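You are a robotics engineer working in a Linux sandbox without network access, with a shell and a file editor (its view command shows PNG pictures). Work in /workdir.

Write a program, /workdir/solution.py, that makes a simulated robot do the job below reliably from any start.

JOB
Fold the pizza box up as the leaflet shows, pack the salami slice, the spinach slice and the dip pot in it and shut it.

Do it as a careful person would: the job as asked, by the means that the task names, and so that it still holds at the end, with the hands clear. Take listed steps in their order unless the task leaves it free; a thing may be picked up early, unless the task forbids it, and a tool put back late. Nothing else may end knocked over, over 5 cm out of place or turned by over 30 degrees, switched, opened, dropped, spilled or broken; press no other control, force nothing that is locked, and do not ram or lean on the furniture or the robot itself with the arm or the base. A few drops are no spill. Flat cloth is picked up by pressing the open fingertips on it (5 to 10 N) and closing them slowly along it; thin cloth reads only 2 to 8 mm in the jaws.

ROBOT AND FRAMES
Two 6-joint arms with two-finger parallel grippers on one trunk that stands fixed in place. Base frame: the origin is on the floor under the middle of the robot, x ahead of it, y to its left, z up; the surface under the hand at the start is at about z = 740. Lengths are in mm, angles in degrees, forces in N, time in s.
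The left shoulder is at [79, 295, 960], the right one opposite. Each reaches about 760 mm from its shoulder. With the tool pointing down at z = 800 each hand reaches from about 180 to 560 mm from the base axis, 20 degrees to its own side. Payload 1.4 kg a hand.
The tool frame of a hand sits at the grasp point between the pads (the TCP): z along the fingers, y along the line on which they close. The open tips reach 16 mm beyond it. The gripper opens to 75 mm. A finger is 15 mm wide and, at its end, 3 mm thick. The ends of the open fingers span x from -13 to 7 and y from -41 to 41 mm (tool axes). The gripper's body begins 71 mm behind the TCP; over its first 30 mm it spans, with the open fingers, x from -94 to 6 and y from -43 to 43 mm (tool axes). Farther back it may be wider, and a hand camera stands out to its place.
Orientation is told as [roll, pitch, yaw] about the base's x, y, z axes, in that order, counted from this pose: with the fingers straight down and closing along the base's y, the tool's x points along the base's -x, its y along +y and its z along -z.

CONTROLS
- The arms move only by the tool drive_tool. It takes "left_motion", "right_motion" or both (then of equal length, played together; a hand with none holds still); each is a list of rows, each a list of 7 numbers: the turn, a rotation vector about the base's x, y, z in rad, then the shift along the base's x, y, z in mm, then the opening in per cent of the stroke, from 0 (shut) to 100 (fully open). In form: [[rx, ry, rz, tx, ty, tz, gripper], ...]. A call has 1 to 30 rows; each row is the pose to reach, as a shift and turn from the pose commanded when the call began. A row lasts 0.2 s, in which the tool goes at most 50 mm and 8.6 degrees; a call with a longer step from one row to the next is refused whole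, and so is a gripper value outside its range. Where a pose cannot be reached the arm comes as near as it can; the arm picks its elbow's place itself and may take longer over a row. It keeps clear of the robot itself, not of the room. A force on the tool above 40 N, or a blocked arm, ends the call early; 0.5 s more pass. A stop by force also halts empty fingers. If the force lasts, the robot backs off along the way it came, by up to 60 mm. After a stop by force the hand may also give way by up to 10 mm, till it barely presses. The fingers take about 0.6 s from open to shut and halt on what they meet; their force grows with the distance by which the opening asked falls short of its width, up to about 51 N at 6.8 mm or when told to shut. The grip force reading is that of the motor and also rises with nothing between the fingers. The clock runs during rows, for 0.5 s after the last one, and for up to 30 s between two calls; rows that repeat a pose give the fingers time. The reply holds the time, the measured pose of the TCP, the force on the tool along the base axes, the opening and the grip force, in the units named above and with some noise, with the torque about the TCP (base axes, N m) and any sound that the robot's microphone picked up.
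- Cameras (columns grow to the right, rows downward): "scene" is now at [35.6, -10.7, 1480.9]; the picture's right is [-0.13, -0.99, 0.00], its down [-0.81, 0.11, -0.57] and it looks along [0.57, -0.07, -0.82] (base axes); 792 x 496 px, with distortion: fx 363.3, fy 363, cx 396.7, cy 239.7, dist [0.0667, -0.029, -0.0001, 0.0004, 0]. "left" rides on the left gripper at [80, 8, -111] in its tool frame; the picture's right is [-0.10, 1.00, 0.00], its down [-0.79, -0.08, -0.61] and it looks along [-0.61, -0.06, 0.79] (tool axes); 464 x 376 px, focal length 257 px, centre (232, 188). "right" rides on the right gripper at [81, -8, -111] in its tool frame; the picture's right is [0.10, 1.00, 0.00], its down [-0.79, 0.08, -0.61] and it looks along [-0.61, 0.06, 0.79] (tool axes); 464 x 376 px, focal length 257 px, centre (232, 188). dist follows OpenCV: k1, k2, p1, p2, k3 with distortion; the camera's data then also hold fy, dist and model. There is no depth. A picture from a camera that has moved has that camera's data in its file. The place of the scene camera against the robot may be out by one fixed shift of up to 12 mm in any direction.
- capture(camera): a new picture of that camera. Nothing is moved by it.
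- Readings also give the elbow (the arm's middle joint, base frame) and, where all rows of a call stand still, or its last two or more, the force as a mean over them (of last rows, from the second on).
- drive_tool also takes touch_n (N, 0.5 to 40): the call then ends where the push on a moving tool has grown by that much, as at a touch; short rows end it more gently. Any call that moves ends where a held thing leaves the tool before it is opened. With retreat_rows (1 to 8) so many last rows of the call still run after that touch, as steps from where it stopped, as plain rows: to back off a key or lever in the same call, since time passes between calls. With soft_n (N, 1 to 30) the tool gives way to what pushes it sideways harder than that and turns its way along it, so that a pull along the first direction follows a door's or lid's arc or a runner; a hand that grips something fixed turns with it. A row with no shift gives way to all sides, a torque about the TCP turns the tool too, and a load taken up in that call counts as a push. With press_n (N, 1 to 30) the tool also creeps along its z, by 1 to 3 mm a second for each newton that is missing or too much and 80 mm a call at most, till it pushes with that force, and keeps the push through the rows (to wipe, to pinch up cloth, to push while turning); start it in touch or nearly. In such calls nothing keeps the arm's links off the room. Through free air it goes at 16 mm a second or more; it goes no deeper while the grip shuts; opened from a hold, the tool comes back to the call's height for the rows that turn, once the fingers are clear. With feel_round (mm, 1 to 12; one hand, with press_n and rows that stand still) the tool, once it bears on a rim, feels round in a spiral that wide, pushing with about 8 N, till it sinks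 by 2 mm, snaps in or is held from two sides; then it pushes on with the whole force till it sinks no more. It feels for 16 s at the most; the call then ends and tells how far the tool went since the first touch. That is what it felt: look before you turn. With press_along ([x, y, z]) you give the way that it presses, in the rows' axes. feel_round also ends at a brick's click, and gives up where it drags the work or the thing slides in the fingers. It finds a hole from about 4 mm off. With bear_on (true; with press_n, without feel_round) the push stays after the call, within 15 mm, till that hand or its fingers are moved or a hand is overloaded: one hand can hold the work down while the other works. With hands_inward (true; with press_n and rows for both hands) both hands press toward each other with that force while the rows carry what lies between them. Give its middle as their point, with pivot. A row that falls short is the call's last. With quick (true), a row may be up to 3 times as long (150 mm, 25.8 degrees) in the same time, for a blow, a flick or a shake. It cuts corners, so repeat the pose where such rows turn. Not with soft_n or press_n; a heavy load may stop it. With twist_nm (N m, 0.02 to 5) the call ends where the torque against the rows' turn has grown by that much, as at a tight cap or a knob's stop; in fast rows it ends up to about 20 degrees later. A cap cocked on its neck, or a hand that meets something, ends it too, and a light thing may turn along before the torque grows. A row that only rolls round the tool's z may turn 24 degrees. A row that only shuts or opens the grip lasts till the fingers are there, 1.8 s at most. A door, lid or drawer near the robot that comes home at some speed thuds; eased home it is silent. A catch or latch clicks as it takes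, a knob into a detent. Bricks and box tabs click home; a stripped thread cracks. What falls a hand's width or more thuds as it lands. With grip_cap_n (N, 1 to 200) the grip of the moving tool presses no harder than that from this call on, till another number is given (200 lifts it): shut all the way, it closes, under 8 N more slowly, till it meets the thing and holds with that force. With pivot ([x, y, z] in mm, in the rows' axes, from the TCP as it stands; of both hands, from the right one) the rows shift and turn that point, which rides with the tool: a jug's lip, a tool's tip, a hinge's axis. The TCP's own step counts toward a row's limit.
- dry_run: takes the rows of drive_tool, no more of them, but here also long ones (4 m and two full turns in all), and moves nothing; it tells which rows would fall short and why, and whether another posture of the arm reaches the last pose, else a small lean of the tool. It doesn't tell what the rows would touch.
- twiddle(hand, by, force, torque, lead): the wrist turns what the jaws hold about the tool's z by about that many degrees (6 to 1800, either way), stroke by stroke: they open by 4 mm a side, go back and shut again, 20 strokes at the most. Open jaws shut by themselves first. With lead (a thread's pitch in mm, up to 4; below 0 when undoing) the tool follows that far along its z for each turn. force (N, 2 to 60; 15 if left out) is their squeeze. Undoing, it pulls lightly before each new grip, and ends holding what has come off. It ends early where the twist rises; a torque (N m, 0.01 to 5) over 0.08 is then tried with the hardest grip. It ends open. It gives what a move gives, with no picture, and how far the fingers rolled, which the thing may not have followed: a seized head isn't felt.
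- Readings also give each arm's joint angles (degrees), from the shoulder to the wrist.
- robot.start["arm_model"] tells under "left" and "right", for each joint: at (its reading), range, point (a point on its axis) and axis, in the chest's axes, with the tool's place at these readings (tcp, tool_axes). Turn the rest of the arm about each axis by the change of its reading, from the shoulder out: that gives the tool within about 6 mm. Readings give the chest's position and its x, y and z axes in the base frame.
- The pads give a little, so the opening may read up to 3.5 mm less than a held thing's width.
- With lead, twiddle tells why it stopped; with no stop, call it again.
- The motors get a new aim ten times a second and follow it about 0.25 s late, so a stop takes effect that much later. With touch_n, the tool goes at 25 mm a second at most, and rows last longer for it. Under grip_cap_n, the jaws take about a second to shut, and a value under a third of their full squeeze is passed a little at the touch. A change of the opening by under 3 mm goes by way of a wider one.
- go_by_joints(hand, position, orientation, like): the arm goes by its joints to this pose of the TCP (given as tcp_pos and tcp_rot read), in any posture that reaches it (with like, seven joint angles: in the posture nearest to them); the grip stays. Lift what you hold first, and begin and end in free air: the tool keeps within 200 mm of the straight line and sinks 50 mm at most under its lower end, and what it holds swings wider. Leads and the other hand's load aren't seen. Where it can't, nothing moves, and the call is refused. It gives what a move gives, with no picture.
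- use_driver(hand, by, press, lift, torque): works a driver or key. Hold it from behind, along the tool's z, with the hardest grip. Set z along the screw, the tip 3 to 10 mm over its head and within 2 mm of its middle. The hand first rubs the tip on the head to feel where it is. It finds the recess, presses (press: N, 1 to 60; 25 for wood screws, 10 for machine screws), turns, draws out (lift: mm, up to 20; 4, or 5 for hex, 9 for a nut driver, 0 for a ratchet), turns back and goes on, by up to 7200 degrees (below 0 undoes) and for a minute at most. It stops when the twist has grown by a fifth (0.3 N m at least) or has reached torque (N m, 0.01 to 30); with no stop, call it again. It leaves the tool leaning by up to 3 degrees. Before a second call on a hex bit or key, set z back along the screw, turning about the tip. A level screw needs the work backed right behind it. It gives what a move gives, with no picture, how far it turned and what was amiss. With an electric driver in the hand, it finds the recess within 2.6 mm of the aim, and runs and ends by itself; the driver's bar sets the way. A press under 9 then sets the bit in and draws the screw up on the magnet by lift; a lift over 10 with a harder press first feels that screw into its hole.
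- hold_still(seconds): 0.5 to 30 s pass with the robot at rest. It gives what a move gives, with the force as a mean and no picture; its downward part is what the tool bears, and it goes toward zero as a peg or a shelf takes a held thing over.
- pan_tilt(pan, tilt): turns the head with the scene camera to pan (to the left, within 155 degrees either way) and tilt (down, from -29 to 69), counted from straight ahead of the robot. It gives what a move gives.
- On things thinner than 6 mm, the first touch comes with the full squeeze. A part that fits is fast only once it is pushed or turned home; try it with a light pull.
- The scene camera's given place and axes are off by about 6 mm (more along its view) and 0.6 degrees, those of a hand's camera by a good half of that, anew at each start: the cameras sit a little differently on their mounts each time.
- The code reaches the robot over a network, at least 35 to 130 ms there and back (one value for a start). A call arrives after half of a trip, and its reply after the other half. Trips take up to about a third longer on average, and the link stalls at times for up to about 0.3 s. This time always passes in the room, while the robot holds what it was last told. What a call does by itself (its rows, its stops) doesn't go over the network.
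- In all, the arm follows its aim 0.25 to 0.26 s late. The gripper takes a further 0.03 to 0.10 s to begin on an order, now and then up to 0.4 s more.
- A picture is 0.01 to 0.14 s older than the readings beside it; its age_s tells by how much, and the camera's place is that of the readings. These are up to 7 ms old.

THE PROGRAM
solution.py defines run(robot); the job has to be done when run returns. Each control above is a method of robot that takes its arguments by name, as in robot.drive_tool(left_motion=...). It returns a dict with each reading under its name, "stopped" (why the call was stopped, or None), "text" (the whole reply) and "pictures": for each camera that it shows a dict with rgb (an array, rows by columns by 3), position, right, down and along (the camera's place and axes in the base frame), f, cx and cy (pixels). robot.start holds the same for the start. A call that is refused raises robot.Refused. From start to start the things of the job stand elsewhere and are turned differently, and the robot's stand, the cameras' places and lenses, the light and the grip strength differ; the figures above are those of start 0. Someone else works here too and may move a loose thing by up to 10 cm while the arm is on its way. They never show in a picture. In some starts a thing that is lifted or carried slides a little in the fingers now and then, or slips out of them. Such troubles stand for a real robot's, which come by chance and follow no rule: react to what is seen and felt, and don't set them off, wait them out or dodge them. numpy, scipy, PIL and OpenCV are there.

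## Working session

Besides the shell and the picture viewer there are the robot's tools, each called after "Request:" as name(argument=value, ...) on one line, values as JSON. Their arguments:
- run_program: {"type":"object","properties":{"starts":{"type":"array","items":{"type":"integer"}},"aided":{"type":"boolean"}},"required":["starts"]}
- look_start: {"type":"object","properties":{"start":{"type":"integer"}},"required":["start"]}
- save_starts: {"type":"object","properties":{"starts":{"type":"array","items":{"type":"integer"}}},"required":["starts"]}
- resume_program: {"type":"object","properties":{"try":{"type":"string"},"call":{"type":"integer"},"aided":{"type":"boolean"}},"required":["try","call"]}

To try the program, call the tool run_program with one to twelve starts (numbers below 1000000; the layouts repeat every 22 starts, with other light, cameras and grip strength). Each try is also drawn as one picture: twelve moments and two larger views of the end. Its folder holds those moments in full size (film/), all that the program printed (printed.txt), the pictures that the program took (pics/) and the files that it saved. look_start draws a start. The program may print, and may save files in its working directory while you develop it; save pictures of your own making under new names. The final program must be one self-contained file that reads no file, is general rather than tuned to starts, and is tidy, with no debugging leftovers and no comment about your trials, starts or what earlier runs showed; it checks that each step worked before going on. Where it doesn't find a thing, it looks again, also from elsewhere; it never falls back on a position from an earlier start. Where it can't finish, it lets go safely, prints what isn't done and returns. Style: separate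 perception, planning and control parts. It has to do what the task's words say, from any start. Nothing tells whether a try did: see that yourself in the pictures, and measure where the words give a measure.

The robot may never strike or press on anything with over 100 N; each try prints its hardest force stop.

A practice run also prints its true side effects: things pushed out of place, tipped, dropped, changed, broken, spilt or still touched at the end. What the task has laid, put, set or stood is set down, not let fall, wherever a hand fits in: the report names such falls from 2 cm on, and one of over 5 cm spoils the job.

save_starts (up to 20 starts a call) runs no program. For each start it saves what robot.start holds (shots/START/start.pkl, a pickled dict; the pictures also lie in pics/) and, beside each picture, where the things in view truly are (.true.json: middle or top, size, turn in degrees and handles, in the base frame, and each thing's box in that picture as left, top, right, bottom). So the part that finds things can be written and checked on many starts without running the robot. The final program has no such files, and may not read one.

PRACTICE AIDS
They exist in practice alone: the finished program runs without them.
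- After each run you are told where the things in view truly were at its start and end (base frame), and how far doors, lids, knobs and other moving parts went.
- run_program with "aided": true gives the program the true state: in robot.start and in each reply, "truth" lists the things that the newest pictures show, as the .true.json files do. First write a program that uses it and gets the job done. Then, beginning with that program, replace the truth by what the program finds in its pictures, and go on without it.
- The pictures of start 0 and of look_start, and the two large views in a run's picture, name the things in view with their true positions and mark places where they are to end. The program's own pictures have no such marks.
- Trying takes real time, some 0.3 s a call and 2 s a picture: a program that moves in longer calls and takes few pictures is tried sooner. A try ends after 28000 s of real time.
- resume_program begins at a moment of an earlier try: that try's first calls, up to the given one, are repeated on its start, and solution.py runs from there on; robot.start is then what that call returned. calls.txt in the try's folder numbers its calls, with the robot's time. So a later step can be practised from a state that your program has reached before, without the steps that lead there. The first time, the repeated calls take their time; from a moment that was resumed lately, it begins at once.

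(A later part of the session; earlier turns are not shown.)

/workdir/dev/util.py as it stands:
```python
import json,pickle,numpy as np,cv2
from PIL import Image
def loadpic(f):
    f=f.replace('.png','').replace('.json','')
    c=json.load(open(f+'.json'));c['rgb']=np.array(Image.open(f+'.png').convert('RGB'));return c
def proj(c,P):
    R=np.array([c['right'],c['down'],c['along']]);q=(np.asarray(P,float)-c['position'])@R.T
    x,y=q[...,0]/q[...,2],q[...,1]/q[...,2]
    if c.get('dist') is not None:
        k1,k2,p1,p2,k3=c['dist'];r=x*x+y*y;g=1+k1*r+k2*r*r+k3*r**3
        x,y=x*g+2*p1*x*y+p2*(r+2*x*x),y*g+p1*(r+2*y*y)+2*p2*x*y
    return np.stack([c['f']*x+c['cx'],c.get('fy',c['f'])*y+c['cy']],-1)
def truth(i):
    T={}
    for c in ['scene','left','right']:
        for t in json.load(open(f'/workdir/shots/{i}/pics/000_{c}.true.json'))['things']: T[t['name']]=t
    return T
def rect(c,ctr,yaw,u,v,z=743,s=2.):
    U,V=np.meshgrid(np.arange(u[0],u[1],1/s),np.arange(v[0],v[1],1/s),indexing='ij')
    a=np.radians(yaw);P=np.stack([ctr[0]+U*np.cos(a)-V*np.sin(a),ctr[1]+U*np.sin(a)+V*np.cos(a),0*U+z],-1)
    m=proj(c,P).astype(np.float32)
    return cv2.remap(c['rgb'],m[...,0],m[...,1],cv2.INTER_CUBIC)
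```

```bash
cd /workdir; cat src/b_see.py; cat dev/lib.py; cat /tmp/s.py
```

```text
# =====================================================================================
# Perception
# =====================================================================================

class View:
    """A hand camera's picture and that camera's pose (x right, y down, z ahead)."""

    def __init__(self, picture, camera):
        self.camera, self.focus = camera, picture["f"]
        self.centre = np.array([picture["cx"], picture["cy"]]) - 0.5
        rgb = cv2.GaussianBlur(np.asarray(picture["rgb"], np.float32), (0, 0), 0.6)
        grey = np.median(rgb[-32:-4, 150:-150], axis=(0, 1)) * [1, 1, 0.96]
        self.rgb = (rgb * grey.mean() / grey / 185).astype(np.float32)
        red, _, blue = np.moveaxis(self.rgb, -1, 0)
        self.white = np.clip((blue / (red + 0.01) - 0.72) / 0.16, 0, 1) * np.clip((blue - 0.36) / 0.16, 0, 1)
        self.paleness = (blue - 0.45 * red) / 0.4
        self.free = np.ones(red.shape, np.float32)

    def project(self, points, where=np.eye(4)):
        """Pixels of points given in the frame `where`; far outside the picture if behind the camera."""
        local = carry(invert(self.camera) @ where, points)
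        return self.centre + self.focus * local[..., :2] / np.maximum(local[..., 2:], 1)

    def rays(self, pixels, where=np.eye(4)):
        """The camera's place and the rays through pixels, in the frame `where`."""
        camera, flat = invert(where) @ self.camera, (pixels - self.centre) / self.focus
        return camera[:3, 3], flat @ camera[:3, :2].T + camera[:3, 2]

    def land(self, pixels, height):
        """Where the rays through pixels meet a level plane."""
        eye, rays = self.rays(pixels)
        return eye + rays * (height - eye[2]) / np.minimum(rays[..., 2:], -0.01)

    @staticmethod
    def read(image, pixels):
        shape, pixels = pixels.shape[:-1], np.clip(pixels, -9, 9999).astype(np.float32)
        pixels = pixels.reshape(-1, shape[-1], 2)
        return cv2.remap(image, pixels, None, cv2.INTER_LINEAR).reshape(shape + image.shape[2:])

    def shows(self, pixels):
        return self.read(self.free, pixels) > 0.99

    def hide(self, points):
        """Leaves out the part of the picture that a convex thing covers."""
        points = points[carry(invert(self.camera), points)[:, 2] > 15]
        if len(points) > 2:
            hull = cv2.convexHull(self.project(points).astype(np.int32))
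            cv2.fillConvexPoly(self.free, hull, 0)
            cv2.polylines(self.free, [hull], True, 0, 6)

    def hide_balls(self, middles, radii):
        for middle, radius in zip(middles, radii):
            self.hide(middle + (radius + 4) * unit(grid(*[[-1, -0.3, 0.3, 1]] * 3)))

    def hide_hand(self, tip, gap):
        finger = np.array([(x, y, z) for x, z, back in ((6, 0, 3), (-6, 0, 3), (6, -72, 25), (-80, -82, 25))
                           for y in (0, back)], float)
        for side in (-1, 1):
            self.hide(carry(tip, (finger + gap / 2 * Y) * [1, side, 1]))
        self.hide(carry(tip, grid([-94, 8], [-gap / 2 - 45, gap / 2 + 45], [-66, -140])))


def find_fingertips(views, expected):
    """Pixels of the two open fingertips, which stay dark while the background changes from view to view."""
    zoom, span = 4, 30
    brightest, found = np.max([view.rgb[..., 0] for view in views], 0), []
    for middle in expected:
        pixels = middle + grid(*[np.arange(-span, span, 1 / zoom)] * 2)[:, ::-1].reshape(2 * span * zoom, -1, 2)
        patch = View.read(brightest, pixels)
        finger = np.percentile(patch, 10)
        around = cv2.dilate(cv2.blur(patch, (9, 9)), np.ones((31, 31)))
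        dark = (patch < (finger + around) / 2) & (patch < 0.75) | (around < 1.5 * finger)
        _, labels, sizes, _ = cv2.connectedComponentsWithStats(dark.astype(np.uint8))
        if len(sizes) < 2:
            return None
        blob = pixels[labels == 1 + sizes[1:, cv2.CC_STAT_AREA].argmax()]
        found.append(blob[:50 * zoom ** 2].mean(0))
    return np.array(found)


class Outline:
    """The points at which a view should show a white face of the box ending, with probes to either side."""

    def __init__(self, view, box, reach):
        frames = box.frames()
        eye, _ = view.rays(view.centre, box.where)
        self.panel = np.repeat(np.arange(len(PANELS)), [2 * len(panel.rim) for panel in PANELS.values()])
        self.flat = np.vstack([panel.rim + s * CARD / 2 * UP for panel in PANELS.values() for s in (1, -1)])
        ways = np.vstack([panel.rim_way @ frames[name][:3, :3].T for name, panel in PANELS.items() for _ in (1, -1)])
        points = self.points(box)
        across = unit(np.cross(ways, points - eye))
        seen = [box.meet(eye, points + step * across - eye) for step in (reach, 0.25, -0.25, -reach)]
        whites = np.array([white for _, white in seen])
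        keep = (whites[0] == whites[1]) & (whites[1] != whites[2]) & (whites[2] == whites[3])
        nearest = np.minimum(seen[1][0], seen[2][0])
        keep &= np.abs(nearest - 1) < 0.03
        keep &= np.abs((ways * unit(points - eye)).sum(1)) < 0.93
        self.inward = (across * np.where(whites[0], 1, -1)[:, None])[keep]
        self.panel, self.flat, self.ways = self.panel[keep], self.flat[keep], ways[keep]

    def points(self, box):
        moves = np.array(list(box.frames().values()))[self.panel]
        return (moves[:, :3, :3] @ self.flat[..., None])[..., 0] + moves[:, :3, 3]

    def match(self, view, box, span):
        """For each point: whether it shows, whether an edge is found within `span` pixels, where, and its normal."""
        points = self.points(box)
        pixels = view.project(points, box.where)
        normals = unit((view.project(points + self.ways, box.where) - pixels)[:, ::-1] * [1, -1] + 1e-9)
        normals *= np.sign(((view.project(points + self.inward, box.where) - pixels) * normals).sum(1))[:, None]
        steps = np.arange(-span - 3, span + 3.1, 0.5)
        lines = pixels[:, None] + steps[:, None] * normals[:, None]
        pale, white, shown = view.read(view.paleness, lines), view.read(view.white, lines), view.shows(lines)
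        rise = pale[:, 8:-4] - pale[:, 4:-8]
        likely = rise * white[:, 12:] * (1.2 - np.minimum(white[:, 3:-9], white[:, :-12])) * shown[:, 12:] * shown[:, :-12]
        likely *= 1 - 0.4 * (steps[6:-6] / span) ** 2
        rows, best = np.arange(len(points)), np.clip(likely.argmax(1), 2, rise.shape[1] - 3)
        best += np.argmax([rise[rows, best + k] for k in (-1, 0, 1)], 0) - 1
        before, peak, after = (rise[rows, best + k] for k in (-1, 0, 1))
        offset = steps[6:-6][best] + np.clip(0.25 * (after - before) / np.maximum(2 * peak - before - after, 1e-4), -0.5, 0.5)
        shows = shown[:, len(steps) // 2 - 6] & shown[:, len(steps) // 2 + 6]
        return shows, shows & (likely.max(1) > 0.08), pixels + offset[:, None] * normals, normals


def search_place(views, box, span, swing):
    """The box shifted by up to `span` and turned by up to `swing` to where its outline fits best."""
    step = max(span / 18, 3.0)
    shifts = np.arange(-span, span + 0.1, step)
    moves = grid(shifts, shifts, np.arange(-swing, swing + 0.1, step / 2.5))
    places = box.where @ on_table(*moves.T, -TABLE)
    scores = -2 * ((moves / [span, span, swing]) ** 2).sum(1)
    for view in views:
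        outline = Outline(view, box, step)
        points, inward = outline.points(box)[::int(step / 2)], step * outline.inward[::int(step / 2)]
        for part in np.array_split(np.arange(len(places)), 1 + len(places) // 2000):
            inside, outside = (view.project(points + s * inward, places[part]) for s in (1, -1))
            contrast = view.read(view.white, inside) - view.read(view.white, outside)
            scores[part] += ((contrast - 0.3) * view.shows(inside) * view.shows(outside)).sum(1)
    return replace(box, where=places[scores.argmax()])


def search_angle(view, box, name, angles):
    """The angle of one crease at which the box looks most like the picture."""
    moving = [name]
    for other, panel in PANELS.items():
        moving += [other] * (panel.parent in moving)
    boxes = [box.folded({name: angle}) for angle in angles]
    swept = np.vstack([carry(each.frames()[other], PANELS[other].rim) for each in boxes[::3] for other in moving])
    area = np.zeros_like(view.free)
    cv2.fillConvexPoly(area, cv2.convexHull(np.clip(view.project(swept, box.where), -999, 1999).astype(np.int32)), 1)
    rows, columns = (index[::3] for index in np.nonzero(area * view.free))
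    eye, rays = view.rays(np.column_stack([columns, rows]), box.where)
    behind, still = box.meet(eye, rays, [other for other in PANELS if other not in moving])
    votes, scores = 2 * view.white[rows, columns] - 1.2, []
    for each in boxes:
        depth, white = each.meet(eye, rays, moving)
        scores.append(votes @ np.where(depth < behind, white, still) - abs(each.angles[name] - box.angles[name]) / 5)
    return boxes[int(np.argmax(scores))]


def fit_outline(view, model, spreads, spans):
    """Fits a model to the edges in a view. `model` turns parameters, which scatter about zero by
    `spreads`, into a camera pose and a box. Gives the parameters, how sharply the picture
    tells them, and for each panel how many outline points should show and how many fit."""
    values = np.zeros(len(spreads))
    for span in spans:
        view.camera, box = model(values)
        outline = Outline(view, box, 1.6)
        shows, found, edges, normals = outline.match(view, box, span)

        def misses(trial):
            view.camera, shape = model(trial)
            return ((view.project(outline.points(shape), shape.where) - edges) * normals).sum(1) * found

        slopes = np.column_stack([misses(values + 0.05 * way) for way in np.eye(len(values))])
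        slopes = (slopes - misses(values)[:, None]) / 0.05
        for scale in np.geomspace(span, max(span / 6, 0.6), 6):
            miss = misses(values)
            weights = 0.4 / (1 + (miss / scale) ** 2) ** 2 / max(1, scale / 2)
            sharpness = slopes.T @ (weights[:, None] * slopes)
            values -= np.linalg.solve(sharpness + np.diag(spreads ** -2.0), slopes.T @ (weights * miss) + values / spreads ** 2)
    fits = found & (np.abs(misses(values)) < 1.6)
    counts = {name: (int(shows[outline.panel == k].sum()), int(fits[outline.panel == k].sum())) for k, name in enumerate(PANELS)}
    return values, sharpness, counts
import sys,glob,pickle,time;sys.path.insert(0,'/workdir/dev')
from util import loadpic,truth,Image
for f in sorted(glob.glob('/workdir/src/*.py')): exec(compile(open(f).read(),f,'exec'))
np.set_printoptions(suppress=True,linewidth=200,precision=2)
def campose(c): return pose(np.array([c['right'],c['down'],c['along']]).T,c['position'])
def rundir(n,s=None): return glob.glob(f'/workdir/runs/{n:03d}_start{"*" if s is None else s}')[0]
def shots(R,off=0):
    """(hand, picture, log entry, driver) for each hand picture of a run"""
    L=pickle.load(open(R+'/log.pkl','rb'));out=[];k=0
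    for f in sorted(glob.glob(R+'/pics/*_left.png')+glob.glob(R+'/pics/*_right.png')):
        h=f[:-4].split('_')[-1];c=loadpic(f);c['file']=f
        for j in range(k,len(L)):
            d=Driver.__new__(Driver);d.reply=L[j]['o']
            if np.linalg.norm(carry(invert(d.reading(h)),c['position'])-[80.5,8*ARMS[h].side,-111])<1.5: out.append((h,c,L[min(j+1,len(L)-1)],d));k=j;break
    return out
def overlay(view,box,span=3,zoom=1):
    im=np.clip(view.rgb*185*(.55+.45*view.free[...,None]),0,255).astype(np.uint8);im=cv2.resize(im,None,fx=zoom,fy=zoom,interpolation=cv2.INTER_CUBIC)
    o=Outline(view,box,1.6);s,f,e,n=o.match(view,box,span);p=view.project(o.points(box),box.where);good=f&(abs(((p-e)*n).sum(1))<1.6)
    for q,g in zip(p[s],good[s]): cv2.circle(im,tuple(((q+.5)*zoom*4-2).astype(int).tolist()),4,(0,200,0) if g else (255,0,0),-1,shift=2)
    return im
def sheet(ims,cols,scale=1):
    ims=[cv2.resize(i,None,fx=scale,fy=scale,interpolation=cv2.INTER_AREA) for i in ims];ims+=[ims[0]*0]*(-len(ims)%cols)
    Image.fromarray(np.vstack([np.hstack(ims[k:k+cols]) for k in range(0,len(ims),cols)])).save('/tmp/a.png')
def truebox(T):
    b=T['pizza box'];return Box(on_table(*b['centre'][:2],b['yaw'])).folded({n:T[n]['now'] for n in PANELS if n in T})
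from lib import *
P={h:[] for h in HANDS}
for i in range(11):
    S=shots(rundir(50,i))
    for h in HANDS:
        V=[(View(c,invert(d.reading(h)@TIP)@campose(c)),d.gap(h)) for hh,c,e,d in S if hh==h];v=V[1][0]
        if i==0: print(len(V),v.camera.round(4),[g for _,g in V])
        px=find_fingertips([x for x,_ in V],v.project(np.array([[4,-38.5,-4],[4,38.5,-4]])))
        eye,r=v.rays(px);p=eye+r*(4-eye[0])/r[:,:1];P[h].append(p[:,1:].ravel())
for h in HANDS: print(np.array(P[h]).T,np.mean(P[h],0))
```

```bash
cd /workdir; cat src/c_plan.py src/d_ctrl.py
```

```text
# =====================================================================================
# Planning
# =====================================================================================

@dataclass
class Key:
    """A moment of a hand's way: where a fingertip is (finger -1 or 1 along the tool's y,
    0 for the middle), the tool's axes, the gap, and the force that this tip exerts."""
    point: np.ndarray
    axes: np.ndarray
    gap: float
    force: np.ndarray = field(default_factory=NOWHERE.copy)
    finger: int = 0
    shut: bool = False

    def tip(self):
        return pose(self.axes, self.point - self.axes[:, 1] * self.finger * self.gap / 2)

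    def placed(self, where):
        axes = where[:3, :3]
        return replace(self, point=carry(where, self.point), axes=axes @ self.axes, force=axes @ self.force)

    def moved(self, by, **changes):
        return replace(self, point=self.point + by, **changes)

    def but(self, **changes):
        return replace(self, **changes)


class Flap:
    """How one hand stands up a panel that lies flat on the table, in the box frame.

    The hand straddles the panel and leans about the crease. `slide` picks the place along
    the crease, `facing` the side of the camera and `tilt` a slant along the crease."""

    PRESS = 17.0

    def __init__(self, name, facing, tilt, slide):
        panel = PANELS[name]
        self.name, self.out, self.axis, self.length = name, panel.out, panel.axis, panel.length
        self.origin = panel.crease + slide * self.axis
        self.upright = frame(-UP * cosd(tilt) - facing * self.axis * sind(tilt), facing * self.axis)
        self.stiff = name.endswith("side")
        self.LEAN = 52.0 if self.stiff else 38.0
        self.outer = int(np.sign(self.upright[:, 1] @ self.out))

    def key(self, radius, angle, lean, gap, down=0.0, finger=0, off=0.0, shut=False):
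        """A tip `radius` from the crease on the panel raised by `angle`, `off` its middle plane."""
        point = self.origin + turn(self.axis, angle) @ (radius * self.out + off * UP)
        return Key(point, turn(self.axis, lean) @ self.upright, gap, -down * UP, finger * self.outer, shut)

    def reach(self):
        """Sets the inner tip on the crease and the outer tip on the table beyond the panel's edge."""
        touch = self.key(-2, 0, -4, self.length + 7, 0, -1, CARD / 2)
        return [touch.moved(75 * UP), touch.moved(8 * UP), touch, touch.but(force=-self.PRESS * UP)]

    def crimp(self, leans):
        """With the outer pad on the edge, the panel follows the lean."""
        keys = [self.key(-1, 0, lean, self.length - 1, self.PRESS, -1, CARD / 2, True) for lean in leans]
        return [key.but(force=key.force - self.out * np.interp(lean, [-3, -1, 15, 30], [0, 3, 3, 0]))
                for key, lean in zip(keys, leans)]

    def lift(self):
        """Stages of the lean, each with its grip force: the inner tip bears more as the edge rises."""
        if not self.stiff:
            return [(self.crimp([-3] * 5), 8), (self.crimp([-1]), 17), (self.crimp([1]), 17),
                    (self.crimp([3, 6, 10, 15, 20, 26, 32] + [self.LEAN] * 12), 13)]
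        return [(self.crimp([-3] * 5), 8), (self.crimp([-1]), 17), (self.crimp([1]), 18), (self.crimp([3, 5]), 21),
                (self.crimp([7, 9, 11, 13, 16, 20, *np.linspace(25, self.LEAN - 4, 5)]), 23)]

    def regrip(self, rest):
        """Lets the panel spring back to its rest and straddles it anew, touching nothing."""
        loose = [self.key(-1, 0, rest + 6, self.length + 6, 0, -1, 4)] * 3
        return self.crimp([self.LEAN - 10, rest + 12, rest + 6]) + loose + [self.key(-7, 0, lean, self.length + 18, 0, -1, 6)
                                                                for lean in (rest + 6, rest, 10, 4, 0)]

    def stand(self, rest):
        """The edge sticks on the outer pad while the jaws shut, which stands the panel up between them."""
        depth = min(self.length * sind(rest) - 1, 18)
        keys = [self.key(self.length, angle, 0, max(depth * cosd(angle) / sind(angle) - 2, 4), 4, 1, -CARD / 2)
                .moved(-depth * UP) for angle in np.linspace(rest, 72, 10)]
        wide = keys[0].moved(10 * self.out, gap=keys[0].gap + 20, force=-UP)
        return [wide, wide, keys[0].but(force=-UP)] + keys + [self.pinch(self.length - depth, 84)] * 3

    def pinch(self, radius, angle, down=4.0):
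        return self.key(radius, angle, angle - 90, CARD, down, shut=True)

    def bend(self, radius, angle):
        """Leans the pinched panel over, then lets the outer tip press it on to `angle`."""
        last = min(angle, 90 + self.LEAN)
        keys = [self.pinch(radius, a, 4 + (a - 90) / 6) for a in np.linspace(90, last, 8)[1:]]
        if not self.stiff:
            for a, lean, gap, down in ((last + 6, 30, 14, 7), (last + 14, 18, 26, 8), (160, 6, 34, 11), (176, 0, 34, 14)):
                keys.append(self.key(radius, a, lean, gap, down, 1, -CARD / 2))
        elif angle > last:
            height = radius * sind(angle) - CARD / 2 * (cosd(angle) + 1)
            clear = (self.length - radius) * sind(angle - last) + CARD
            gap = max(height / sind(self.LEAN) - 2.5, clear)
            low = self.key(radius, angle, self.LEAN, gap, 18, 1, -CARD / 2)
            keys += [low.but(force=low.force - 2 * self.out)] * 4
        return keys

    def ease(self, radius, angle, rest):
        """Follows the panel back to where it rests and lets it go gently."""
        if not self.stiff:
            keys = [self.key(radius, a, 0, 40, down, 1, -CARD) for a, down in ((165, 5), (145, 3), (125, 2), (105, 0), (80, 0), (60, 0))]
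            return keys + [keys[-1].moved(45 * UP)]
        keys = [self.pinch(radius, a, 3 + (a - rest - 10) / 5) for a in np.linspace(min(angle, 90 + self.LEAN), rest + 10, 7)]
        keys += [self.key(radius, rest + 6, max(rest - 84, -9), gap) for gap in (8, 16, 24, 32, 40, 48, 48)]
        return keys + [keys[-1].moved(45 * UP)]

    def outline(self):
        radius = self.length - 16
        return self.reach()[::2] + self.crimp([22, self.LEAN]) + self.bend(radius, 160)[-5::4]


def pointing(heading, tilt, roll):
    """Tool axes: fingers down, slanted by `tilt` toward `heading`; at no roll the camera trails."""
    return turn(UP, heading) @ turn(Y, -tilt) @ np.diag([-1.0, 1, -1]) @ turn(UP, roll)


class Ear:
    """The hand pinches an ear from above and turns about its crease, which keeps the side wall steady."""

    RADIUS, HEIGHT, SIDE = 33.0, 29.0, 84.0

    def __init__(self, name, facing, tilt):
        sx, sy = np.sign(PANELS[name].crease[:2])
        self.root = pose(turn(Y, sx * (90 - self.SIDE)), [91.5 * sx, 93.5 * sy, CARD / 2])
        self.sense, self.ahead = sx * sy, sy * Y
        self.upright = frame(self.ahead * sind(tilt) - UP * cosd(tilt), facing * self.ahead)
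        self.radius = self.RADIUS + 4 * facing

    def key(self, angle, gap=None):
        key = Key(self.radius * self.ahead + self.HEIGHT * UP, self.upright, gap or CARD, shut=gap is None)
        return key.placed(self.root @ pose(turn(UP, self.sense * angle), NOWHERE))

    def reach(self, angle):
        return [self.key(angle, 36).moved(50 * UP), *(self.key(angle, gap) for gap in (36, 36, 24, 12))]

    def fold(self, first, last):
        return [self.key(angle) for angle in np.linspace(first, last, int(abs(last - first) / 7) + 2)]

    def leave(self, angle):
        keys = [self.key(angle, gap) for gap in (8, 16, 24, 32, 32)]
        return keys + [keys[-1].moved(50 * UP)]


def box_distance(points, low, high):
    outside = np.maximum(low - points, points - high)
    return np.linalg.norm(np.maximum(outside, 0), axis=-1) + np.minimum(outside.max(-1), 0)


class Room:
    """What the arms have to keep clear of."""

    def __init__(self):
        self.leaflet = None

    def trunk(self, balls):
        distance = box_distance(balls, *BEAM)
        for arm in ARMS.values():
            distance = np.minimum(distance, box_distance(balls, arm.base - [10, 10, 70], arm.base + 10) - 45)
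        return distance

    def fixtures(self, balls):
        """The leaflet is a wedge behind its foot line."""
        x, y, z = np.moveaxis(carry(invert(self.leaflet), balls), -1, 0)
        faces = np.stack([z * sind(20) - y * cosd(20), z - 265, np.abs(x) - 210], -1)
        return np.linalg.norm(np.maximum(faces, 0), axis=-1) + np.minimum(faces.max(-1), 0)

    def margin(self, arm, q, gap, aim=None, other=None):
        """The least of the joints' slack in degrees and half the clearance in mm, for each posture."""
        balls = arm.balls(q, gap)
        clear = np.minimum(self.trunk(balls), self.fixtures(balls) - 10) - arm.radii
        clear[..., 6:] = np.minimum(clear[..., 6:], (balls[..., 2] - TABLE - arm.radii)[..., 6:] * 2)
        aim = q - arm.offsets if aim is None else aim
        clear = np.minimum(clear, self.trunk(arm.balls(aim, gap)) - arm.radii)
        if other is not None:
            apart = np.linalg.norm(balls[..., None, :] - other, axis=-1) - arm.radii
            clear = np.minimum(clear, apart.min(-1) - arm.radii - 10)
        return np.minimum(np.minimum(arm.slack(aim), arm.slack(q - arm.offsets)), clear.min(-1) / 2)

    def rate(self, arm, keys, where, other=None):
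        """The margin along a way given in the frame `where` (or in each of an array of frames)."""
        where = where[..., None, :, :]
        q = arm.joints(where @ np.array([key.tip() for key in keys]))
        forces = (where[..., :3, :3] @ np.array([key.force for key in keys])[..., None])[..., 0]
        points = (where @ np.array([[*key.point, 1] for key in keys])[..., None])[..., :3, 0]
        margin = self.margin(arm, q, [key.gap for key in keys], arm.aim(q, forces, points), other).min(-1)
        return np.where(np.abs(np.diff(q[..., 5], axis=-1)).max(-1, initial=0) > 120, -50, margin)

    def route(self, arm, start, goal, gap, other, things):
        """A way by the joints through free air, above `things` (points) and clear of the other arm."""
        def margins(q):
            balls = arm.balls(q, gap)
            over = balls[..., 2] - TABLE - 45
            if len(things):
                over = np.minimum(over, np.linalg.norm(balls[..., None, :] - things, axis=-1).min(-1) - 8)
            return np.minimum(self.margin(arm, q, gap, other=other), (over - arm.radii).min(-1) / 2)

        def fill(corners):
            legs = []
            for a, b in zip(corners, corners[1:]):
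                tips = arm.forward(np.linspace(a, b, 9))
                way = np.linalg.norm(np.diff(tips[:, :3, 3], axis=0), axis=1).max() * 8
                spin = np.linalg.norm(to_vector(tips[1:, :3, :3] @ np.swapaxes(tips[:-1, :3, :3], 1, 2)), axis=1).max() * 8
                legs.append(np.linspace(a, b, int(max(way / 30, spin / 7)) + 2)[1:])
            return np.vstack(legs)

        def raised(q, by):
            return q + np.array([0, -0.6, -0.4, min(1, (80 - q[3]) / by), 0, 0]) * by

        enough = min(8, margins(np.array([start, goal])).min() - 0.5)
        middle = (start + goal) / 2
        detours = [[], [raised(middle, 10)], [raised(start, 12), raised(goal, 12)],
                   [raised(start, 30), raised(goal, 30)], [raised(start, 15), PARKED, raised(goal, 15)]]
        dice = np.random.default_rng(0)
        detours += [[raised(middle, 20) + dice.normal(0, 20, 6)] for _ in range(60)]
        best = (-np.inf, None)
        for detour in detours:
            way = fill([start, *detour, goal])
            best = max(best, (margins(way).min(), way), key=lambda pair: pair[0])
            if best[0] >= enough:
                break
        return best[1]


PARKED = np.array([0, -20, 100, 70, 90, 0.0])


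# =====================================================================================
# Control
# =====================================================================================

class Trouble(Exception):
    """A move or a step did not go as planned."""


class Driver:
    """Turns keys into the robot's rows and keeps track of what each arm was last told."""

    DOWNWARD = np.diag([-1.0, 1, -1])

    def __init__(self, robot):
        self.robot, self.reply = robot, robot.start
        self.told = {hand: self.reading(hand) for hand in HANDS}
        self.opening = {hand: min(self.gap(hand), STROKE) for hand in HANDS}

    def reading(self, hand):
        axes = Rotation.from_euler("xyz", self.reply[hand + "_tcp_rot"], degrees=True).as_matrix()
        return pose(axes @ self.DOWNWARD, self.reply[hand + "_tcp_pos"])

    def read_joints(self, hand):
        return ARMS[hand].joints(self.reading(hand) @ TIP)

    def joints(self, hand):
        return self.read_joints(hand) + ARMS[hand].offsets

    def tip(self, hand):
        return ARMS[hand].forward(self.joints(hand))

    def gap(self, hand):
        return self.reply[hand + "_finger_gap"]

    def balls(self, hand):
        return ARMS[hand].balls(self.joints(hand), self.gap(hand))

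    def play(self, ways, where, speed=30.0, **options):
        """Moves hands through their keys, given in the frame `where`, by at most `speed` mm a row."""
        aims = {}
        for hand, keys in ways.items():
            arm, keys = ARMS[hand], [key.placed(where) for key in keys]
            aims[hand] = [(arm.aim(arm.joints(key.tip()), key.force, key.point), 0 if key.shut else key.gap)
                          for key in keys]
        self.follow(aims, speed, **options)

    def follow(self, aims, speed=45.0, **options):
        """Moves hands together through their pairs of joint aims and openings."""
        rows, before = [], {hand: (self.told[hand], self.opening[hand]) for hand in aims}
        for moment in zip(*aims.values()):
            after = {hand: (ARMS[hand].forward(q) @ invert(TIP), opening) for hand, (q, opening) in zip(aims, moment)}
            count = 1 + max(int(max(apart(before[hand][0], after[hand][0]) / [speed, 8])) for hand in aims)
            for t in np.arange(1, count + 1) / count:
                rows.append({hand: (between(before[hand][0], after[hand][0], t),
                                    (1 - t) * before[hand][1] + t * after[hand][1]) for hand in aims})
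            before = after
        for first in range(0, len(rows), 30):
            self.send(rows[first:first + 30], options)

    def send(self, rows, options):
        motions = {}
        for hand in rows[0]:
            start = self.told[hand]
            motions[hand + "_motion"] = [
                [*np.radians(to_vector(goal[:3, :3] @ start[:3, :3].T)).tolist(), *(goal - start)[:3, 3].tolist(),
                 float(np.clip(100 * opening / STROKE, 0, 100))] for goal, opening in (row[hand] for row in rows)]
        try:
            self.reply = self.robot.drive_tool(**motions, **options)
        except self.robot.Refused as refusal:
            raise Trouble(f"a move was refused: {refusal}")
        for hand, (goal, opening) in rows[-1].items():
            self.told[hand], self.opening[hand] = goal, opening
        if self.reply["stopped"] or "out of reach" in self.reply["text"]:
            for hand in HANDS if self.reply["stopped"] else rows[-1]:
                self.told[hand] = self.reading(hand)
            raise Trouble(f"a move ended early: {self.reply['stopped'] or 'out of reach'}")

    def grip(self, hand, opening, **options):
        self.send([{hand: (self.told[hand], opening)}], options)
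```

```bash
cd /workdir; cat dev/tap.py dev/x0.py dev/x4.py dev/x5.py dev/mock.py dev/util.py dev/mont.py dev/lg dev/mk
```

```text
# ---------------- dev only ----------------
import pickle
class Tap:
    def __init__(s,r):
        s.r=r;s.start=r.start;s.Refused=r.Refused;s.n=0;s.T={};s.log=[];s.f=open('log.txt','w');s.prev={};s.note(r.start,'start',{})
        global TAP;TAP=s
    def say(s,*a): print(*a,file=s.f,flush=True)
    def box(s):
        t=s.T['pizza box'];return on_table(*t['centre'][:2],t['yaw'])
    def angle(s,n): return s.T.get(n,{'now':15})['now']
    def note(s,o,name,k):
        for t in o.get('truth') or []: s.T[t['name'].replace('pizza box ','')]=t
        if 'left_tcp_pos' in o: s.o=o
        s.log.append(dict(n=s.n,o={k:v for k,v in s.o.items() if k not in('pictures','truth')},T=dict(s.T)))
        out=[s.n]
        for h in HANDS:
            if h+'_motion' in k:
                out+=[h[0],'g%.0f/%.0f'%(o[h+'_finger_gap'],o[h+'_gripper_force'])]
                if 'pizza box' in s.T:
                    B=invert(s.box());d=Driver.__new__(Driver);d.reply=o
                    out+=['F%d,%d,%d'%tuple((B[:3,:3]@o[h+'_wrist_force']).round()),'@%d,%d,%d'%tuple((B@d.tip(h))[:3,3].round())]
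        for n,t in s.T.items():
            v='%.0f'%t['now'] if 'now' in t else '%d,%d,%d'%(*t['centre'][:2],t['yaw'])+('/%d'%t['tilt'] if t.get('tilt') else '') if n=='pizza box' else None
            if v in('-0','1','-1'): v='0'
            if v and s.prev.get(n,'0')!=v: out.append(''.join(w[0] for w in n.split())+'='+v)
            s.prev[n]=v
        ex=[l for l in o.get('text','').split('\n') if l and not l.startswith(('left_','right_','clock','chest','head','left joints','right joints'))]
        if name in('drive_tool','hold_still'): out+=ex
        if len(out)>1: s.say(*out)
    def __getattr__(s,name):
        def call(**k):
            o=getattr(s.r,name)(**k);s.n+=1;s.note(o,name,k);return o
        return call
def run(robot):
    t=Tap(robot)
    try: main(t)
    except Trouble as e: t.say('TROUBLE',e)
    finally: pickle.dump(t.log,open('log.pkl','wb'))
class Ex:
    def __init__(s,t):
        s.t=t;s.d=Driver(t);s.room=Room();s.room.leaflet=on_table(605,340,-40)@shift([0,-96,0]);s.held=None
        ARMS['left'].offsets=np.array([0.54,-0.7,1.5,-2.16,1.68,0.37]);ARMS['right'].offsets=np.array([-1.36,0.55,-1.33,3.6,0.18,-0.88])
    def other(s,h): return s.d.balls('left' if h=='right' else 'right')
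    def play(s,h,keys,speed=30,W=None,**o):
        w={h:keys};W=s.t.box() if W is None else W
        if s.held and s.held[0]!=h:
            k=s.held[1].placed(invert(W));w[s.held[0]]=[k.but(force=k.force-.8*x.force*[1,1,0]) for x in keys]
        s.d.play(w,W,speed,**o)
    def travel(s,h,q,gap):
        a=ARMS[h];s.d.follow({h:[(x-a.offsets,gap) for x in s.room.route(a,s.d.joints(h),q,gap,s.other(h),[])]})
    def to(s,h,key): s.travel(h,ARMS[h].joints(s.t.box()@key.tip()),key.gap)
    def park(s,h): s.travel(h,PARKED,s.d.opening[h])
    def cap(s,*c):
        for x in c: s.t.capture(camera=x)
    def pick(s,n,slides,hands=HANDS):
        r,h,*v=max((int(s.room.rate(ARMS[h],Flap(n,f,ti,sl).outline(),s.t.box()))-abs(ti)*.5-abs(sl)*.15,h,f,ti,sl) for h in hands for f in(1,-1) for ti in(-16,-8,0,8,16) for sl in slides)
        s.t.say(n,r,h,v);f=Flap(n,*v);f.name=n;return h,f
    def raise_(s,h,f):
        d,B=s.d,s.t.box
        s.crimp(h,f)
        s.play(h,f.stand(max(10,s.t.angle(f.name))),grip_cap_n=200);d.grip(h,0)
        return (invert(B())@d.tip(h))[2,3]-1.5
    def flap(s,n,angle,wait,slides=(-40,0,40),hands=HANDS):
        h,f=s.pick(n,slides,hands);r=s.raise_(h,f);W=s.t.box();rest=.59*angle
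        s.play(h,f.bend(r,angle),W=W)
        if wait: s.d.reply=s.t.hold_still(seconds=wait)
        s.play(h,f.ease(r,angle,rest),W=W)
    def heading(s,h,p):
        v=invert(s.t.box())[:3,:3]@(carry(s.t.box(),p)-ARMS[h].base);return atand(v[1],v[0])
    def hold(s,h,keys,F=12,pts=None):
        o='left' if h=='right' else 'right';B=s.t.box();A=ARMS[o];a=ARMS[h]
        ob=A.balls(A.joints(B@np.array([k.tip() for k in keys])),[k.gap for k in keys])
        pts=pts or list(itertools.product((-50,0,50),(-30,20,70)))
        C=[(Key(np.array([*p,3.]),pointing(hd,ti,ro),0,-F*UP),ti*.15) for p in pts for hd in range(0,360,45) for ti in(10,20,32) for ro in(-90,-45,0,45,90,180)]
        q=a.joints(B@np.array([k.tip() for k,_ in C]));T=a.forward(q);aim=a.aim(q,np.tile(-F*UP,(len(q),1)),T[:,:3,3])
        m=np.min([s.room.margin(a,q,0,aim,b) for b in ob],0)
        lb=carry(invert(B),a.balls(q,0));lb[...,0]=abs(lb[...,0]);m=np.minimum(m,(box_distance(lb,np.array([88,-150,0]),np.array([108,150,52]))-a.radii).min(-1))
        i=np.argmax(np.minimum(m,14)-[c for _,c in C]);k=C[i][0];s.t.say('hold',int(m[i]),k.point,C[i][1]/.15)
        s.to(h,k.moved(80*UP));s.play(h,[k.moved(8*UP,force=NOWHERE),k.moved(-3*UP,force=NOWHERE),k.but(force=k.force/3),k],10);s.held=(h,k.placed(s.t.box()))
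    def unhold(s):
        h,k=s.held;s.held=None;s.play(h,[k.but(force=NOWHERE),k.moved(80*UP,force=NOWHERE)],20,np.eye(4));s.park(h)
    def best(s,h,cands):
        r,c=max(((min(12,int(s.room.rate(ARMS[h],keys,s.t.box(),s.other(h))))-cost,c) for c,keys,cost in cands),key=lambda x:x[0])
        s.t.say('best',r,c);return c
    def wait(s,x): s.d.reply=s.t.hold_still(seconds=x)
    def ear(s,n,final,hands=HANDS,wait=8):
        way=lambda E,a,b:E.reach(a)[:1]+E.fold(a,b)[::4]+[E.key(b)]
        def stroke(h,a,b): return max((min(12,int(s.room.rate(ARMS[h],way(Ear(n,fa,ti),a,b),s.t.box())))-abs(ti)*.2,fa,ti,a,b) for fa in(1,-1) for ti in range(-30,31,10))
        C=[(h,[stroke(h,0,final)]) for h in hands]+[(h,[stroke(h,0,m),stroke(h,.6*m+10,final)]) for h in hands for m in(60,70,80,90,105,120)]
        h,S=max(C,key=lambda c:min(x[0] for x in c[1])-2*len(c[1]));s.t.say(n,h,S)
        s.hold('left' if h=='right' else 'right',sum((way(Ear(n,fa,ti),a,b) for _,fa,ti,a,b in S),[]))
        for _,fa,ti,a,b in S:
            E=Ear(n,fa,ti);s.to(h,E.reach(a)[0]);s.cap(h);s.play(h,E.reach(a),15);s.d.grip(h,0,grip_cap_n=200);s.play(h,E.fold(a,b));s.wait(wait)
            s.play(h,E.fold(b,b*.6+4)+E.leave(b*.6),15)
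        s.cap(h);s.park(h);s.unhold()
    def crimp(s,h,f):
        d,B=s.d,s.t.box
        s.to(h,f.reach()[0]);s.cap(h)
        for n in range(4):
            s.play(h,f.reach()[1:],15);W=B()
            for k,c in f.lift():
                s.play(h,k,W=W,grip_cap_n=c)
                if d.gap(h)<f.length-17: break
            else: break
            s.play(h,[f.reach()[1]]*3)
        s.play(h,f.regrip(19 if f.stiff else 16),W=W)
    def drag(s,by,h='left',at=(0,60)):
        p=np.array([*at,3.]);k=Key(p,pointing(s.heading(h,p),5,0),0,-9*UP);s.to(h,k.moved(60*UP));W=s.t.box();by=np.array([*by,0.])
        s.play(h,[k.moved(6*UP,force=NOWHERE),k,k,k.moved(by),k.moved(by),k.moved(by+60*UP,force=NOWHERE)],12,W);s.park(h);s.cap('scene')
    def shove(s,goal):
        B=s.t.box();path=np.array([between(B,goal,t) for t in np.linspace(0,1,9)]);C=[]
        for h in HANDS:
            for n,g in(('left side',3),('right side',3)):
                for fa,ti,sl in itertools.product((1,-1),(-24,-12,0,12,24),(-50,0,50)):
                    f=Flap(n,fa,ti,sl);k=f.pinch(30,89,0);C.append((min(12,s.room.rate(ARMS[h],[k,k.moved(60*UP)],path).min())-abs(ti)*.2,h,k))
        r,h,k=max(C,key=lambda c:c[0]);s.t.say('shove',r,h,k.point);o=k.but(gap=36,shut=False)
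        s.to(h,o.moved(60*UP));s.play(h,[o,o,o.but(gap=20),k,k],15);s.d.grip(h,0,grip_cap_n=200)
        s.play(h,[k.placed(p) for p in path]+[o.placed(goal)]*3+[o.moved(60*UP).placed(goal)],15,np.eye(4));s.cap(h)
    def rebend(s,n,wait):
        h,f=s.pick(n,(-40,0,40));a=s.t.angle(n);k=f.key(26,a,0,50);s.to(h,k.moved(60*UP));s.cap(h)
        s.play(h,[k,k,k.but(gap=35),k.but(gap=20),f.pinch(26,88,2)],15);s.d.grip(h,0,grip_cap_n=200);W=s.t.box()
        s.play(h,f.bend(26,176),W=W)
        if wait: s.wait(wait)
        s.play(h,f.ease(26,176,95),W=W)
def front(tilt,facing,slide=0):
    f=Flap('front wall',facing,tilt,slide)
    def K(s,z,lean,gap,fs,fz,finger=-1,shut=False):
        return Key(f.origin-s*f.out+z*UP,turn(f.axis,lean)@f.upright,gap,-fs*f.out+fz*UP,finger*f.outer,shut)
    d=lambda a:np.array([-cosd(a),sind(a)])
    def P(a1,a2,a3,r,off): return 49*d(a1)+7*d(a1+a2)+r*d(a1+a2+a3)-off*d(a1+a2+a3+90)
    W={}
    W['reach']=[K(-122,70,-24,0,0,0),K(-120,8,-24,0,0,0),K(-116,0,-24,0,0,-1),K(-102,0,-24,0,2,0)]
    W['up']=[]
    for a in np.linspace(0,78,14):
        le=np.interp(a,[30,78],[-24,-15]);F=np.interp(a,[0,40,78],[5,3.5,3]),np.interp(a,[0,15,70],[0,1.5,0])
        W['up'].append(K(*(P(a,min(a,6),16+min(a,14),47,0)-11*d(90+le)-7*d(180+le)),le,0,*F))
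    W['over']=[]
    for p in np.linspace(38,140,14):
        a1=84;a2=np.interp(p,[38,74,180],[7,16,90]);tip=P(a1,a2,p-a2,37,np.interp(p,[35,90],[4,1.5]));l=tip-P(a1,a2,0,0,0)
        F=np.linalg.solve([[tip[1],-tip[0]],[l[1],-l[0]]],[.28,np.interp(p-a2,[16,46,140],[0,.24,.42])])
        W['over'].append(K(*tip,np.interp(p,[35,100],[-15,0]),max(0,tip[0]+np.interp(p,[35,100],[-25,24])),*F))
    a=W['over'][-1];s,z=tip
    W['close']=[K(s+(8.5-s)*t,z+(17-z)*min(1,1.5*t),0,a.gap+(10-a.gap)*t,F[0]*(1-t),-6) for t in np.linspace(0,1,9)[1:]]
    W['pinch']=[K(3.5,25,0,10,0,-6,0,True)]*2
    W['loose']=[K(3.5,28,0,16,3,0,0)]*3+[K(3.5,z,0,16,3,-10,0) for z in(25,20,15,12)]
    W['snug']=[K(3.5,12,0,10,3,-6,0)]*5
    W['leave']=[K(3.5,12,0,9,0,0,0)]+[K(3.5,14,0,40,0,0,0)]*3+[K(3.5,80,0,40,0,0,0)]
    return W
def press(e,h,forces):
    a=ARMS[h];B=e.t.box();F=25
    C=[(Key(np.array([u,-91,54.]),pointing(hd,ti,ro),0,-F*UP),ti*.2) for u in(45,60,72) for hd in range(0,360,30) for ti in(0,8,16,24) for ro in range(-180,180,15)]
    C=[(k,c+8*abs(k.axes[0,0])) for k,c in C]
    q=a.joints(B@np.array([k.tip() for k,_ in C]));T=a.forward(q);aim=a.aim(q,np.tile(-F*UP,(len(q),1)),T[:,:3,3])
    m=e.room.margin(a,q,0,aim,e.other(h));i=np.argmax(np.minimum(m,10)-[c for _,c in C]);k=C[i][0];e.t.say('press',int(m[i]),k.point,k.axes.round(2).T.tolist())
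    e.to(h,k.moved(40*UP));e.cap(h);e.play(h,[k.moved(8*UP,force=NOWHERE),k.moved(-3*UP,force=NOWHERE)],8)
    for F in forces:
        e.play(h,[k.but(force=-F*UP)],8,W=B);e.wait(3)
    e.cap(h);e.play(h,[k.but(force=NOWHERE),k.moved(40*UP,force=NOWHERE)],15,W=B);e.park(h)
def roll(e,h):
    W=front(20,1,35)
    e.hold('left',sum(W.values(),[])[::4],16);e.cap('left');e.to(h,W['reach'][0])
    for n,ks in W.items():
        e.t.say(n)
        if n=='leave': ks=ks[:-1]
        for i in range(0,len(ks),14): e.play(h,ks[i:i+14],12)
        if n in('up','snug','leave'): e.cap(h)
        if n=='snug': e.unhold();e.cap('scene');press(e,'left',[8,14,18,22,26,30])
def main(t):
    e=Ex(t);d=e.d;e.cap('scene','left')
    roll(e,'right')
SURVEY={'left':[(40,-5,90,83,90,0),(28,14,76,82,97,-90),(42,14,76,82,97,85),(48,28,52,80,90,0)],'right':[(55,12,75,82,90,0),(48,25,48,80,90,0),(42,32,53,82,85,-70),(20,22,64,80,90,0)]}
def main(t):
    e=Ex(t);d=e.d;e.room.leaflet=on_table(360,360,-45);D=[]
    for a in ARMS.values(): a.offsets=np.zeros(6)
    e.park('right')
    for h in HANDS:
        for q in SURVEY[h]:
            q=np.array(q,float);t.say('m',q.round(),e.room.margin(ARMS[h],q,75).round());q0=d.joints(h);e.travel(h,q,75);e.cap(h);D.append((h,q0,q,d.joints(h)))
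        e.park(h)
    pickle.dump(D,open('track.pkl','wb'));e.cap('scene')
    try: t.pan_tilt(pan=-150,tilt=-20)
    except t.Refused as x: t.say('refused',x)
    d.follow({h:[(np.array([-a,-20,100,70-a/2,90,0.]),75) for a in range(0,121,8)] for h in HANDS})
"""offline kinematic check: python3 mock.py START | python3 mock.py RUNNO CALL"""
import sys,os,runpy,pickle,glob,numpy as np
sys.path.insert(0,'/workdir/dev')
from k0 import Rt,rpy,Ro,margin,HANDS
from util import truth
class Mock:
    class Refused(Exception): pass
    def __init__(s,st): s.start=st;s.o=dict(st);s.n=0
    def out(s): s.n+=1;s.o=dict(s.o,text='',stopped=None);return s.o
    def drive_tool(s,**k):
        for h in HANDS:
            if h+'_motion' in k:
                p,R=np.array(s.o[h+'_tcp_pos']),Rt(s.o[h+'_tcp_rot']);s.o=dict(s.o)
                m=min(margin(h,p+r[3:6],Ro.from_rotvec(r[:3]).as_matrix()@R) for r in k[h+'_motion']);r=k[h+'_motion'][-1]
                if m<0: print(s.n+1,'UNREACHABLE',h,m)
                s.o[h+'_tcp_pos']=list(p+r[3:6]);s.o[h+'_tcp_rot']=list(rpy(Ro.from_rotvec(r[:3]).as_matrix()@R));s.o[h+'_finger_gap']=r[6]*.75
        d=G['Driver'].__new__(G['Driver']);d.reply=s.o;r=G['ARMS']['left'].radii;D=(np.linalg.norm(d.balls('left')[:,None]-d.balls('right'),axis=-1)-r-r[:,None]).min()
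        if D<8: print(s.n+1,'ARMS CLOSE',int(D))
        return s.out()
    def capture(s,camera): return dict(s.out(),pictures={camera:None})
    def __getattr__(s,n): return lambda **k:s.out()
if len(sys.argv)==2:
    i=int(sys.argv[1]);st=pickle.load(open(f'/workdir/shots/{i}/start.pkl','rb'));st['truth']=list(truth(i).values())
else:
    L=pickle.load(open(glob.glob(f'/workdir/runs/{int(sys.argv[1]):03d}_*')[0]+'/log.pkl','rb'));e=L[int(sys.argv[2])];st=dict(e['o'],text='',truth=list(e['T'].values()))
os.chdir('/tmp');G={'__name__':'__main__'};exec(open('/workdir/solution.py').read(),G);G['run'](Mock(st))
print(*[l for l in open('log.txt') if not l[0].isdigit()],'mock done')
import json,pickle,numpy as np,cv2
from PIL import Image
def loadpic(f):
    f=f.replace('.png','').replace('.json','')
    c=json.load(open(f+'.json'));c['rgb']=np.array(Image.open(f+'.png').convert('RGB'));return c
def proj(c,P):
    R=np.array([c['right'],c['down'],c['along']]);q=(np.asarray(P,float)-c['position'])@R.T
    x,y=q[...,0]/q[...,2],q[...,1]/q[...,2]
    if c.get('dist') is not None:
        k1,k2,p1,p2,k3=c['dist'];r=x*x+y*y;g=1+k1*r+k2*r*r+k3*r**3
        x,y=x*g+2*p1*x*y+p2*(r+2*x*x),y*g+p1*(r+2*y*y)+2*p2*x*y
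    return np.stack([c['f']*x+c['cx'],c.get('fy',c['f'])*y+c['cy']],-1)
def truth(i):
    T={}
    for c in ['scene','left','right']:
        for t in json.load(open(f'/workdir/shots/{i}/pics/000_{c}.true.json'))['things']: T[t['name']]=t
    return T
def rect(c,ctr,yaw,u,v,z=743,s=2.):
    U,V=np.meshgrid(np.arange(u[0],u[1],1/s),np.arange(v[0],v[1],1/s),indexing='ij')
    a=np.radians(yaw);P=np.stack([ctr[0]+U*np.cos(a)-V*np.sin(a),ctr[1]+U*np.sin(a)+V*np.cos(a),0*U+z],-1)
    m=proj(c,P).astype(np.float32)
    return cv2.remap(c['rgb'],m[...,0],m[...,1],cv2.INTER_CUBIC)
import sys
from PIL import Image, ImageDraw
def mont(files,cols,scale,out='/tmp/a.png',crop=None):
    ims=[Image.open(f).convert('RGB') for f in files]
    if crop: ims=[i.crop(crop) if i.width>700 else i for i in ims]
    ims=[i.resize((int(i.width*scale),int(i.height*scale)),Image.LANCZOS) for i in ims]
    rows=[list(zip(ims,files))[k:k+cols] for k in range(0,len(ims),cols)]
    W=max(sum(i.width for i,_ in r) for r in rows);H=sum(max(i.height for i,_ in r) for r in rows)
    M=Image.new('RGB',(W,H));y=0
    for r in rows:
        x=0
        for i,f in r:
            ImageDraw.Draw(i).text((3,3),f.split('/')[-1][:-4],fill='red');M.paste(i,(x,y));x+=i.width
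        y+=max(i.height for i,_ in r)
    M.save(out);print(M.size)
if __name__=='__main__':
    a=sys.argv[1:];crop=None
    if a[0].startswith('c'): crop=tuple(map(int,a.pop(0)[1:].split(',')))
    mont(a[2:],int(a[0]),float(a[1]),crop=crop)
#!/usr/bin/env python3
import sys,glob
R=sorted(glob.glob('/workdir/runs/*'))[-1] if len(sys.argv)<2 or sys.argv[1]=='-' else glob.glob(f'/workdir/runs/{int(sys.argv[1]):03d}_*')[0]
print(R);print(open(R+'/log.txt').read())
#!/bin/bash
cd /workdir; cat src/a_geom.py src/b_see.py src/c_plan.py src/d_ctrl.py dev/tap.py $(for f in "$@"; do echo dev/$f.py; done) > solution.py
```

View /workdir/start0/pics/000_scene.png

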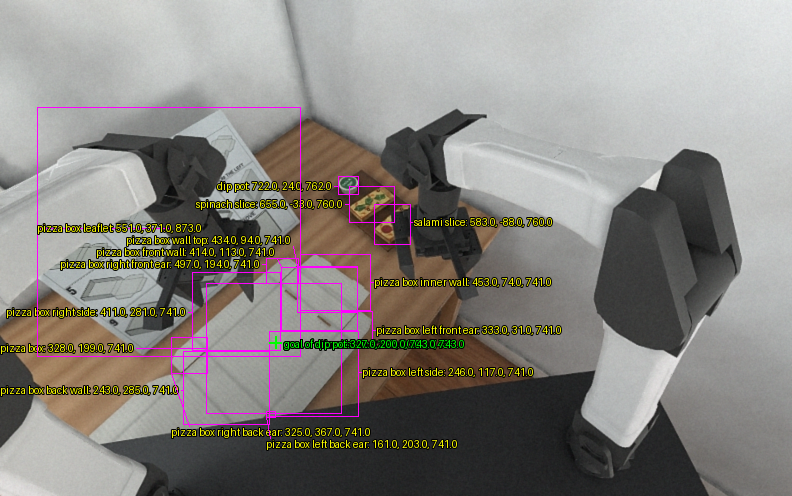

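```bash
cd /workdir/dev; cp /tmp/s.py s1.py; python3 s1.py
```

```text
5 [[  -0.1    -0.79   -0.61   80.15]
 [   1.     -0.08   -0.06    7.6 ]
 [  -0.     -0.61    0.79 -126.35]
 [   0.      0.      0.      1.  ]] [74.9, 74.9, 74.9, 74.9, 74.9]
5 [[   0.1    -0.79   -0.61   79.92]
 [   1.      0.08    0.06   -7.92]
 [   0.     -0.61    0.79 -126.92]
 [   0.      0.      0.      1.  ]] [74.9, 74.9, 74.9, 74.9, 74.9]
[[-45.62 -42.96 -39.19 -43.52 -43.63 -35.48 -40.45 -35.06 -40.73 -39.77 -40.58]
 [ -1.4    4.21   0.85   1.04  10.99  -9.45   3.44  -9.89  -6.2    0.27  -4.73]
 [ 35.77  45.04  45.03  38.8   44.    37.62  43.06  40.24  37.15  42.99  37.79]
 [ -1.5    5.73   1.66   2.1   10.98  -9.24   4.3   -9.66  -6.81   0.43  -5.43]] [-40.64  -0.99  40.68  -0.68]
[[-46.47 -37.77 -37.41 -39.47 -37.79 -38.35 -40.11 -34.04 -40.36 -36.72 -35.17]
 [  0.42  -5.09  -0.71   2.26  -4.15  -2.29   1.21  -2.2    2.74  -5.03  -9.09]
 [ 36.95  36.47  39.14  40.45  35.76  39.82  43.35  46.01  39.6   40.87  38.19]
 [ -0.32  -4.25  -0.45   2.82  -4.36  -2.63   2.62  -1.31   2.76  -3.54  -9.17]] [-38.51  -1.99  39.69  -1.62]
```

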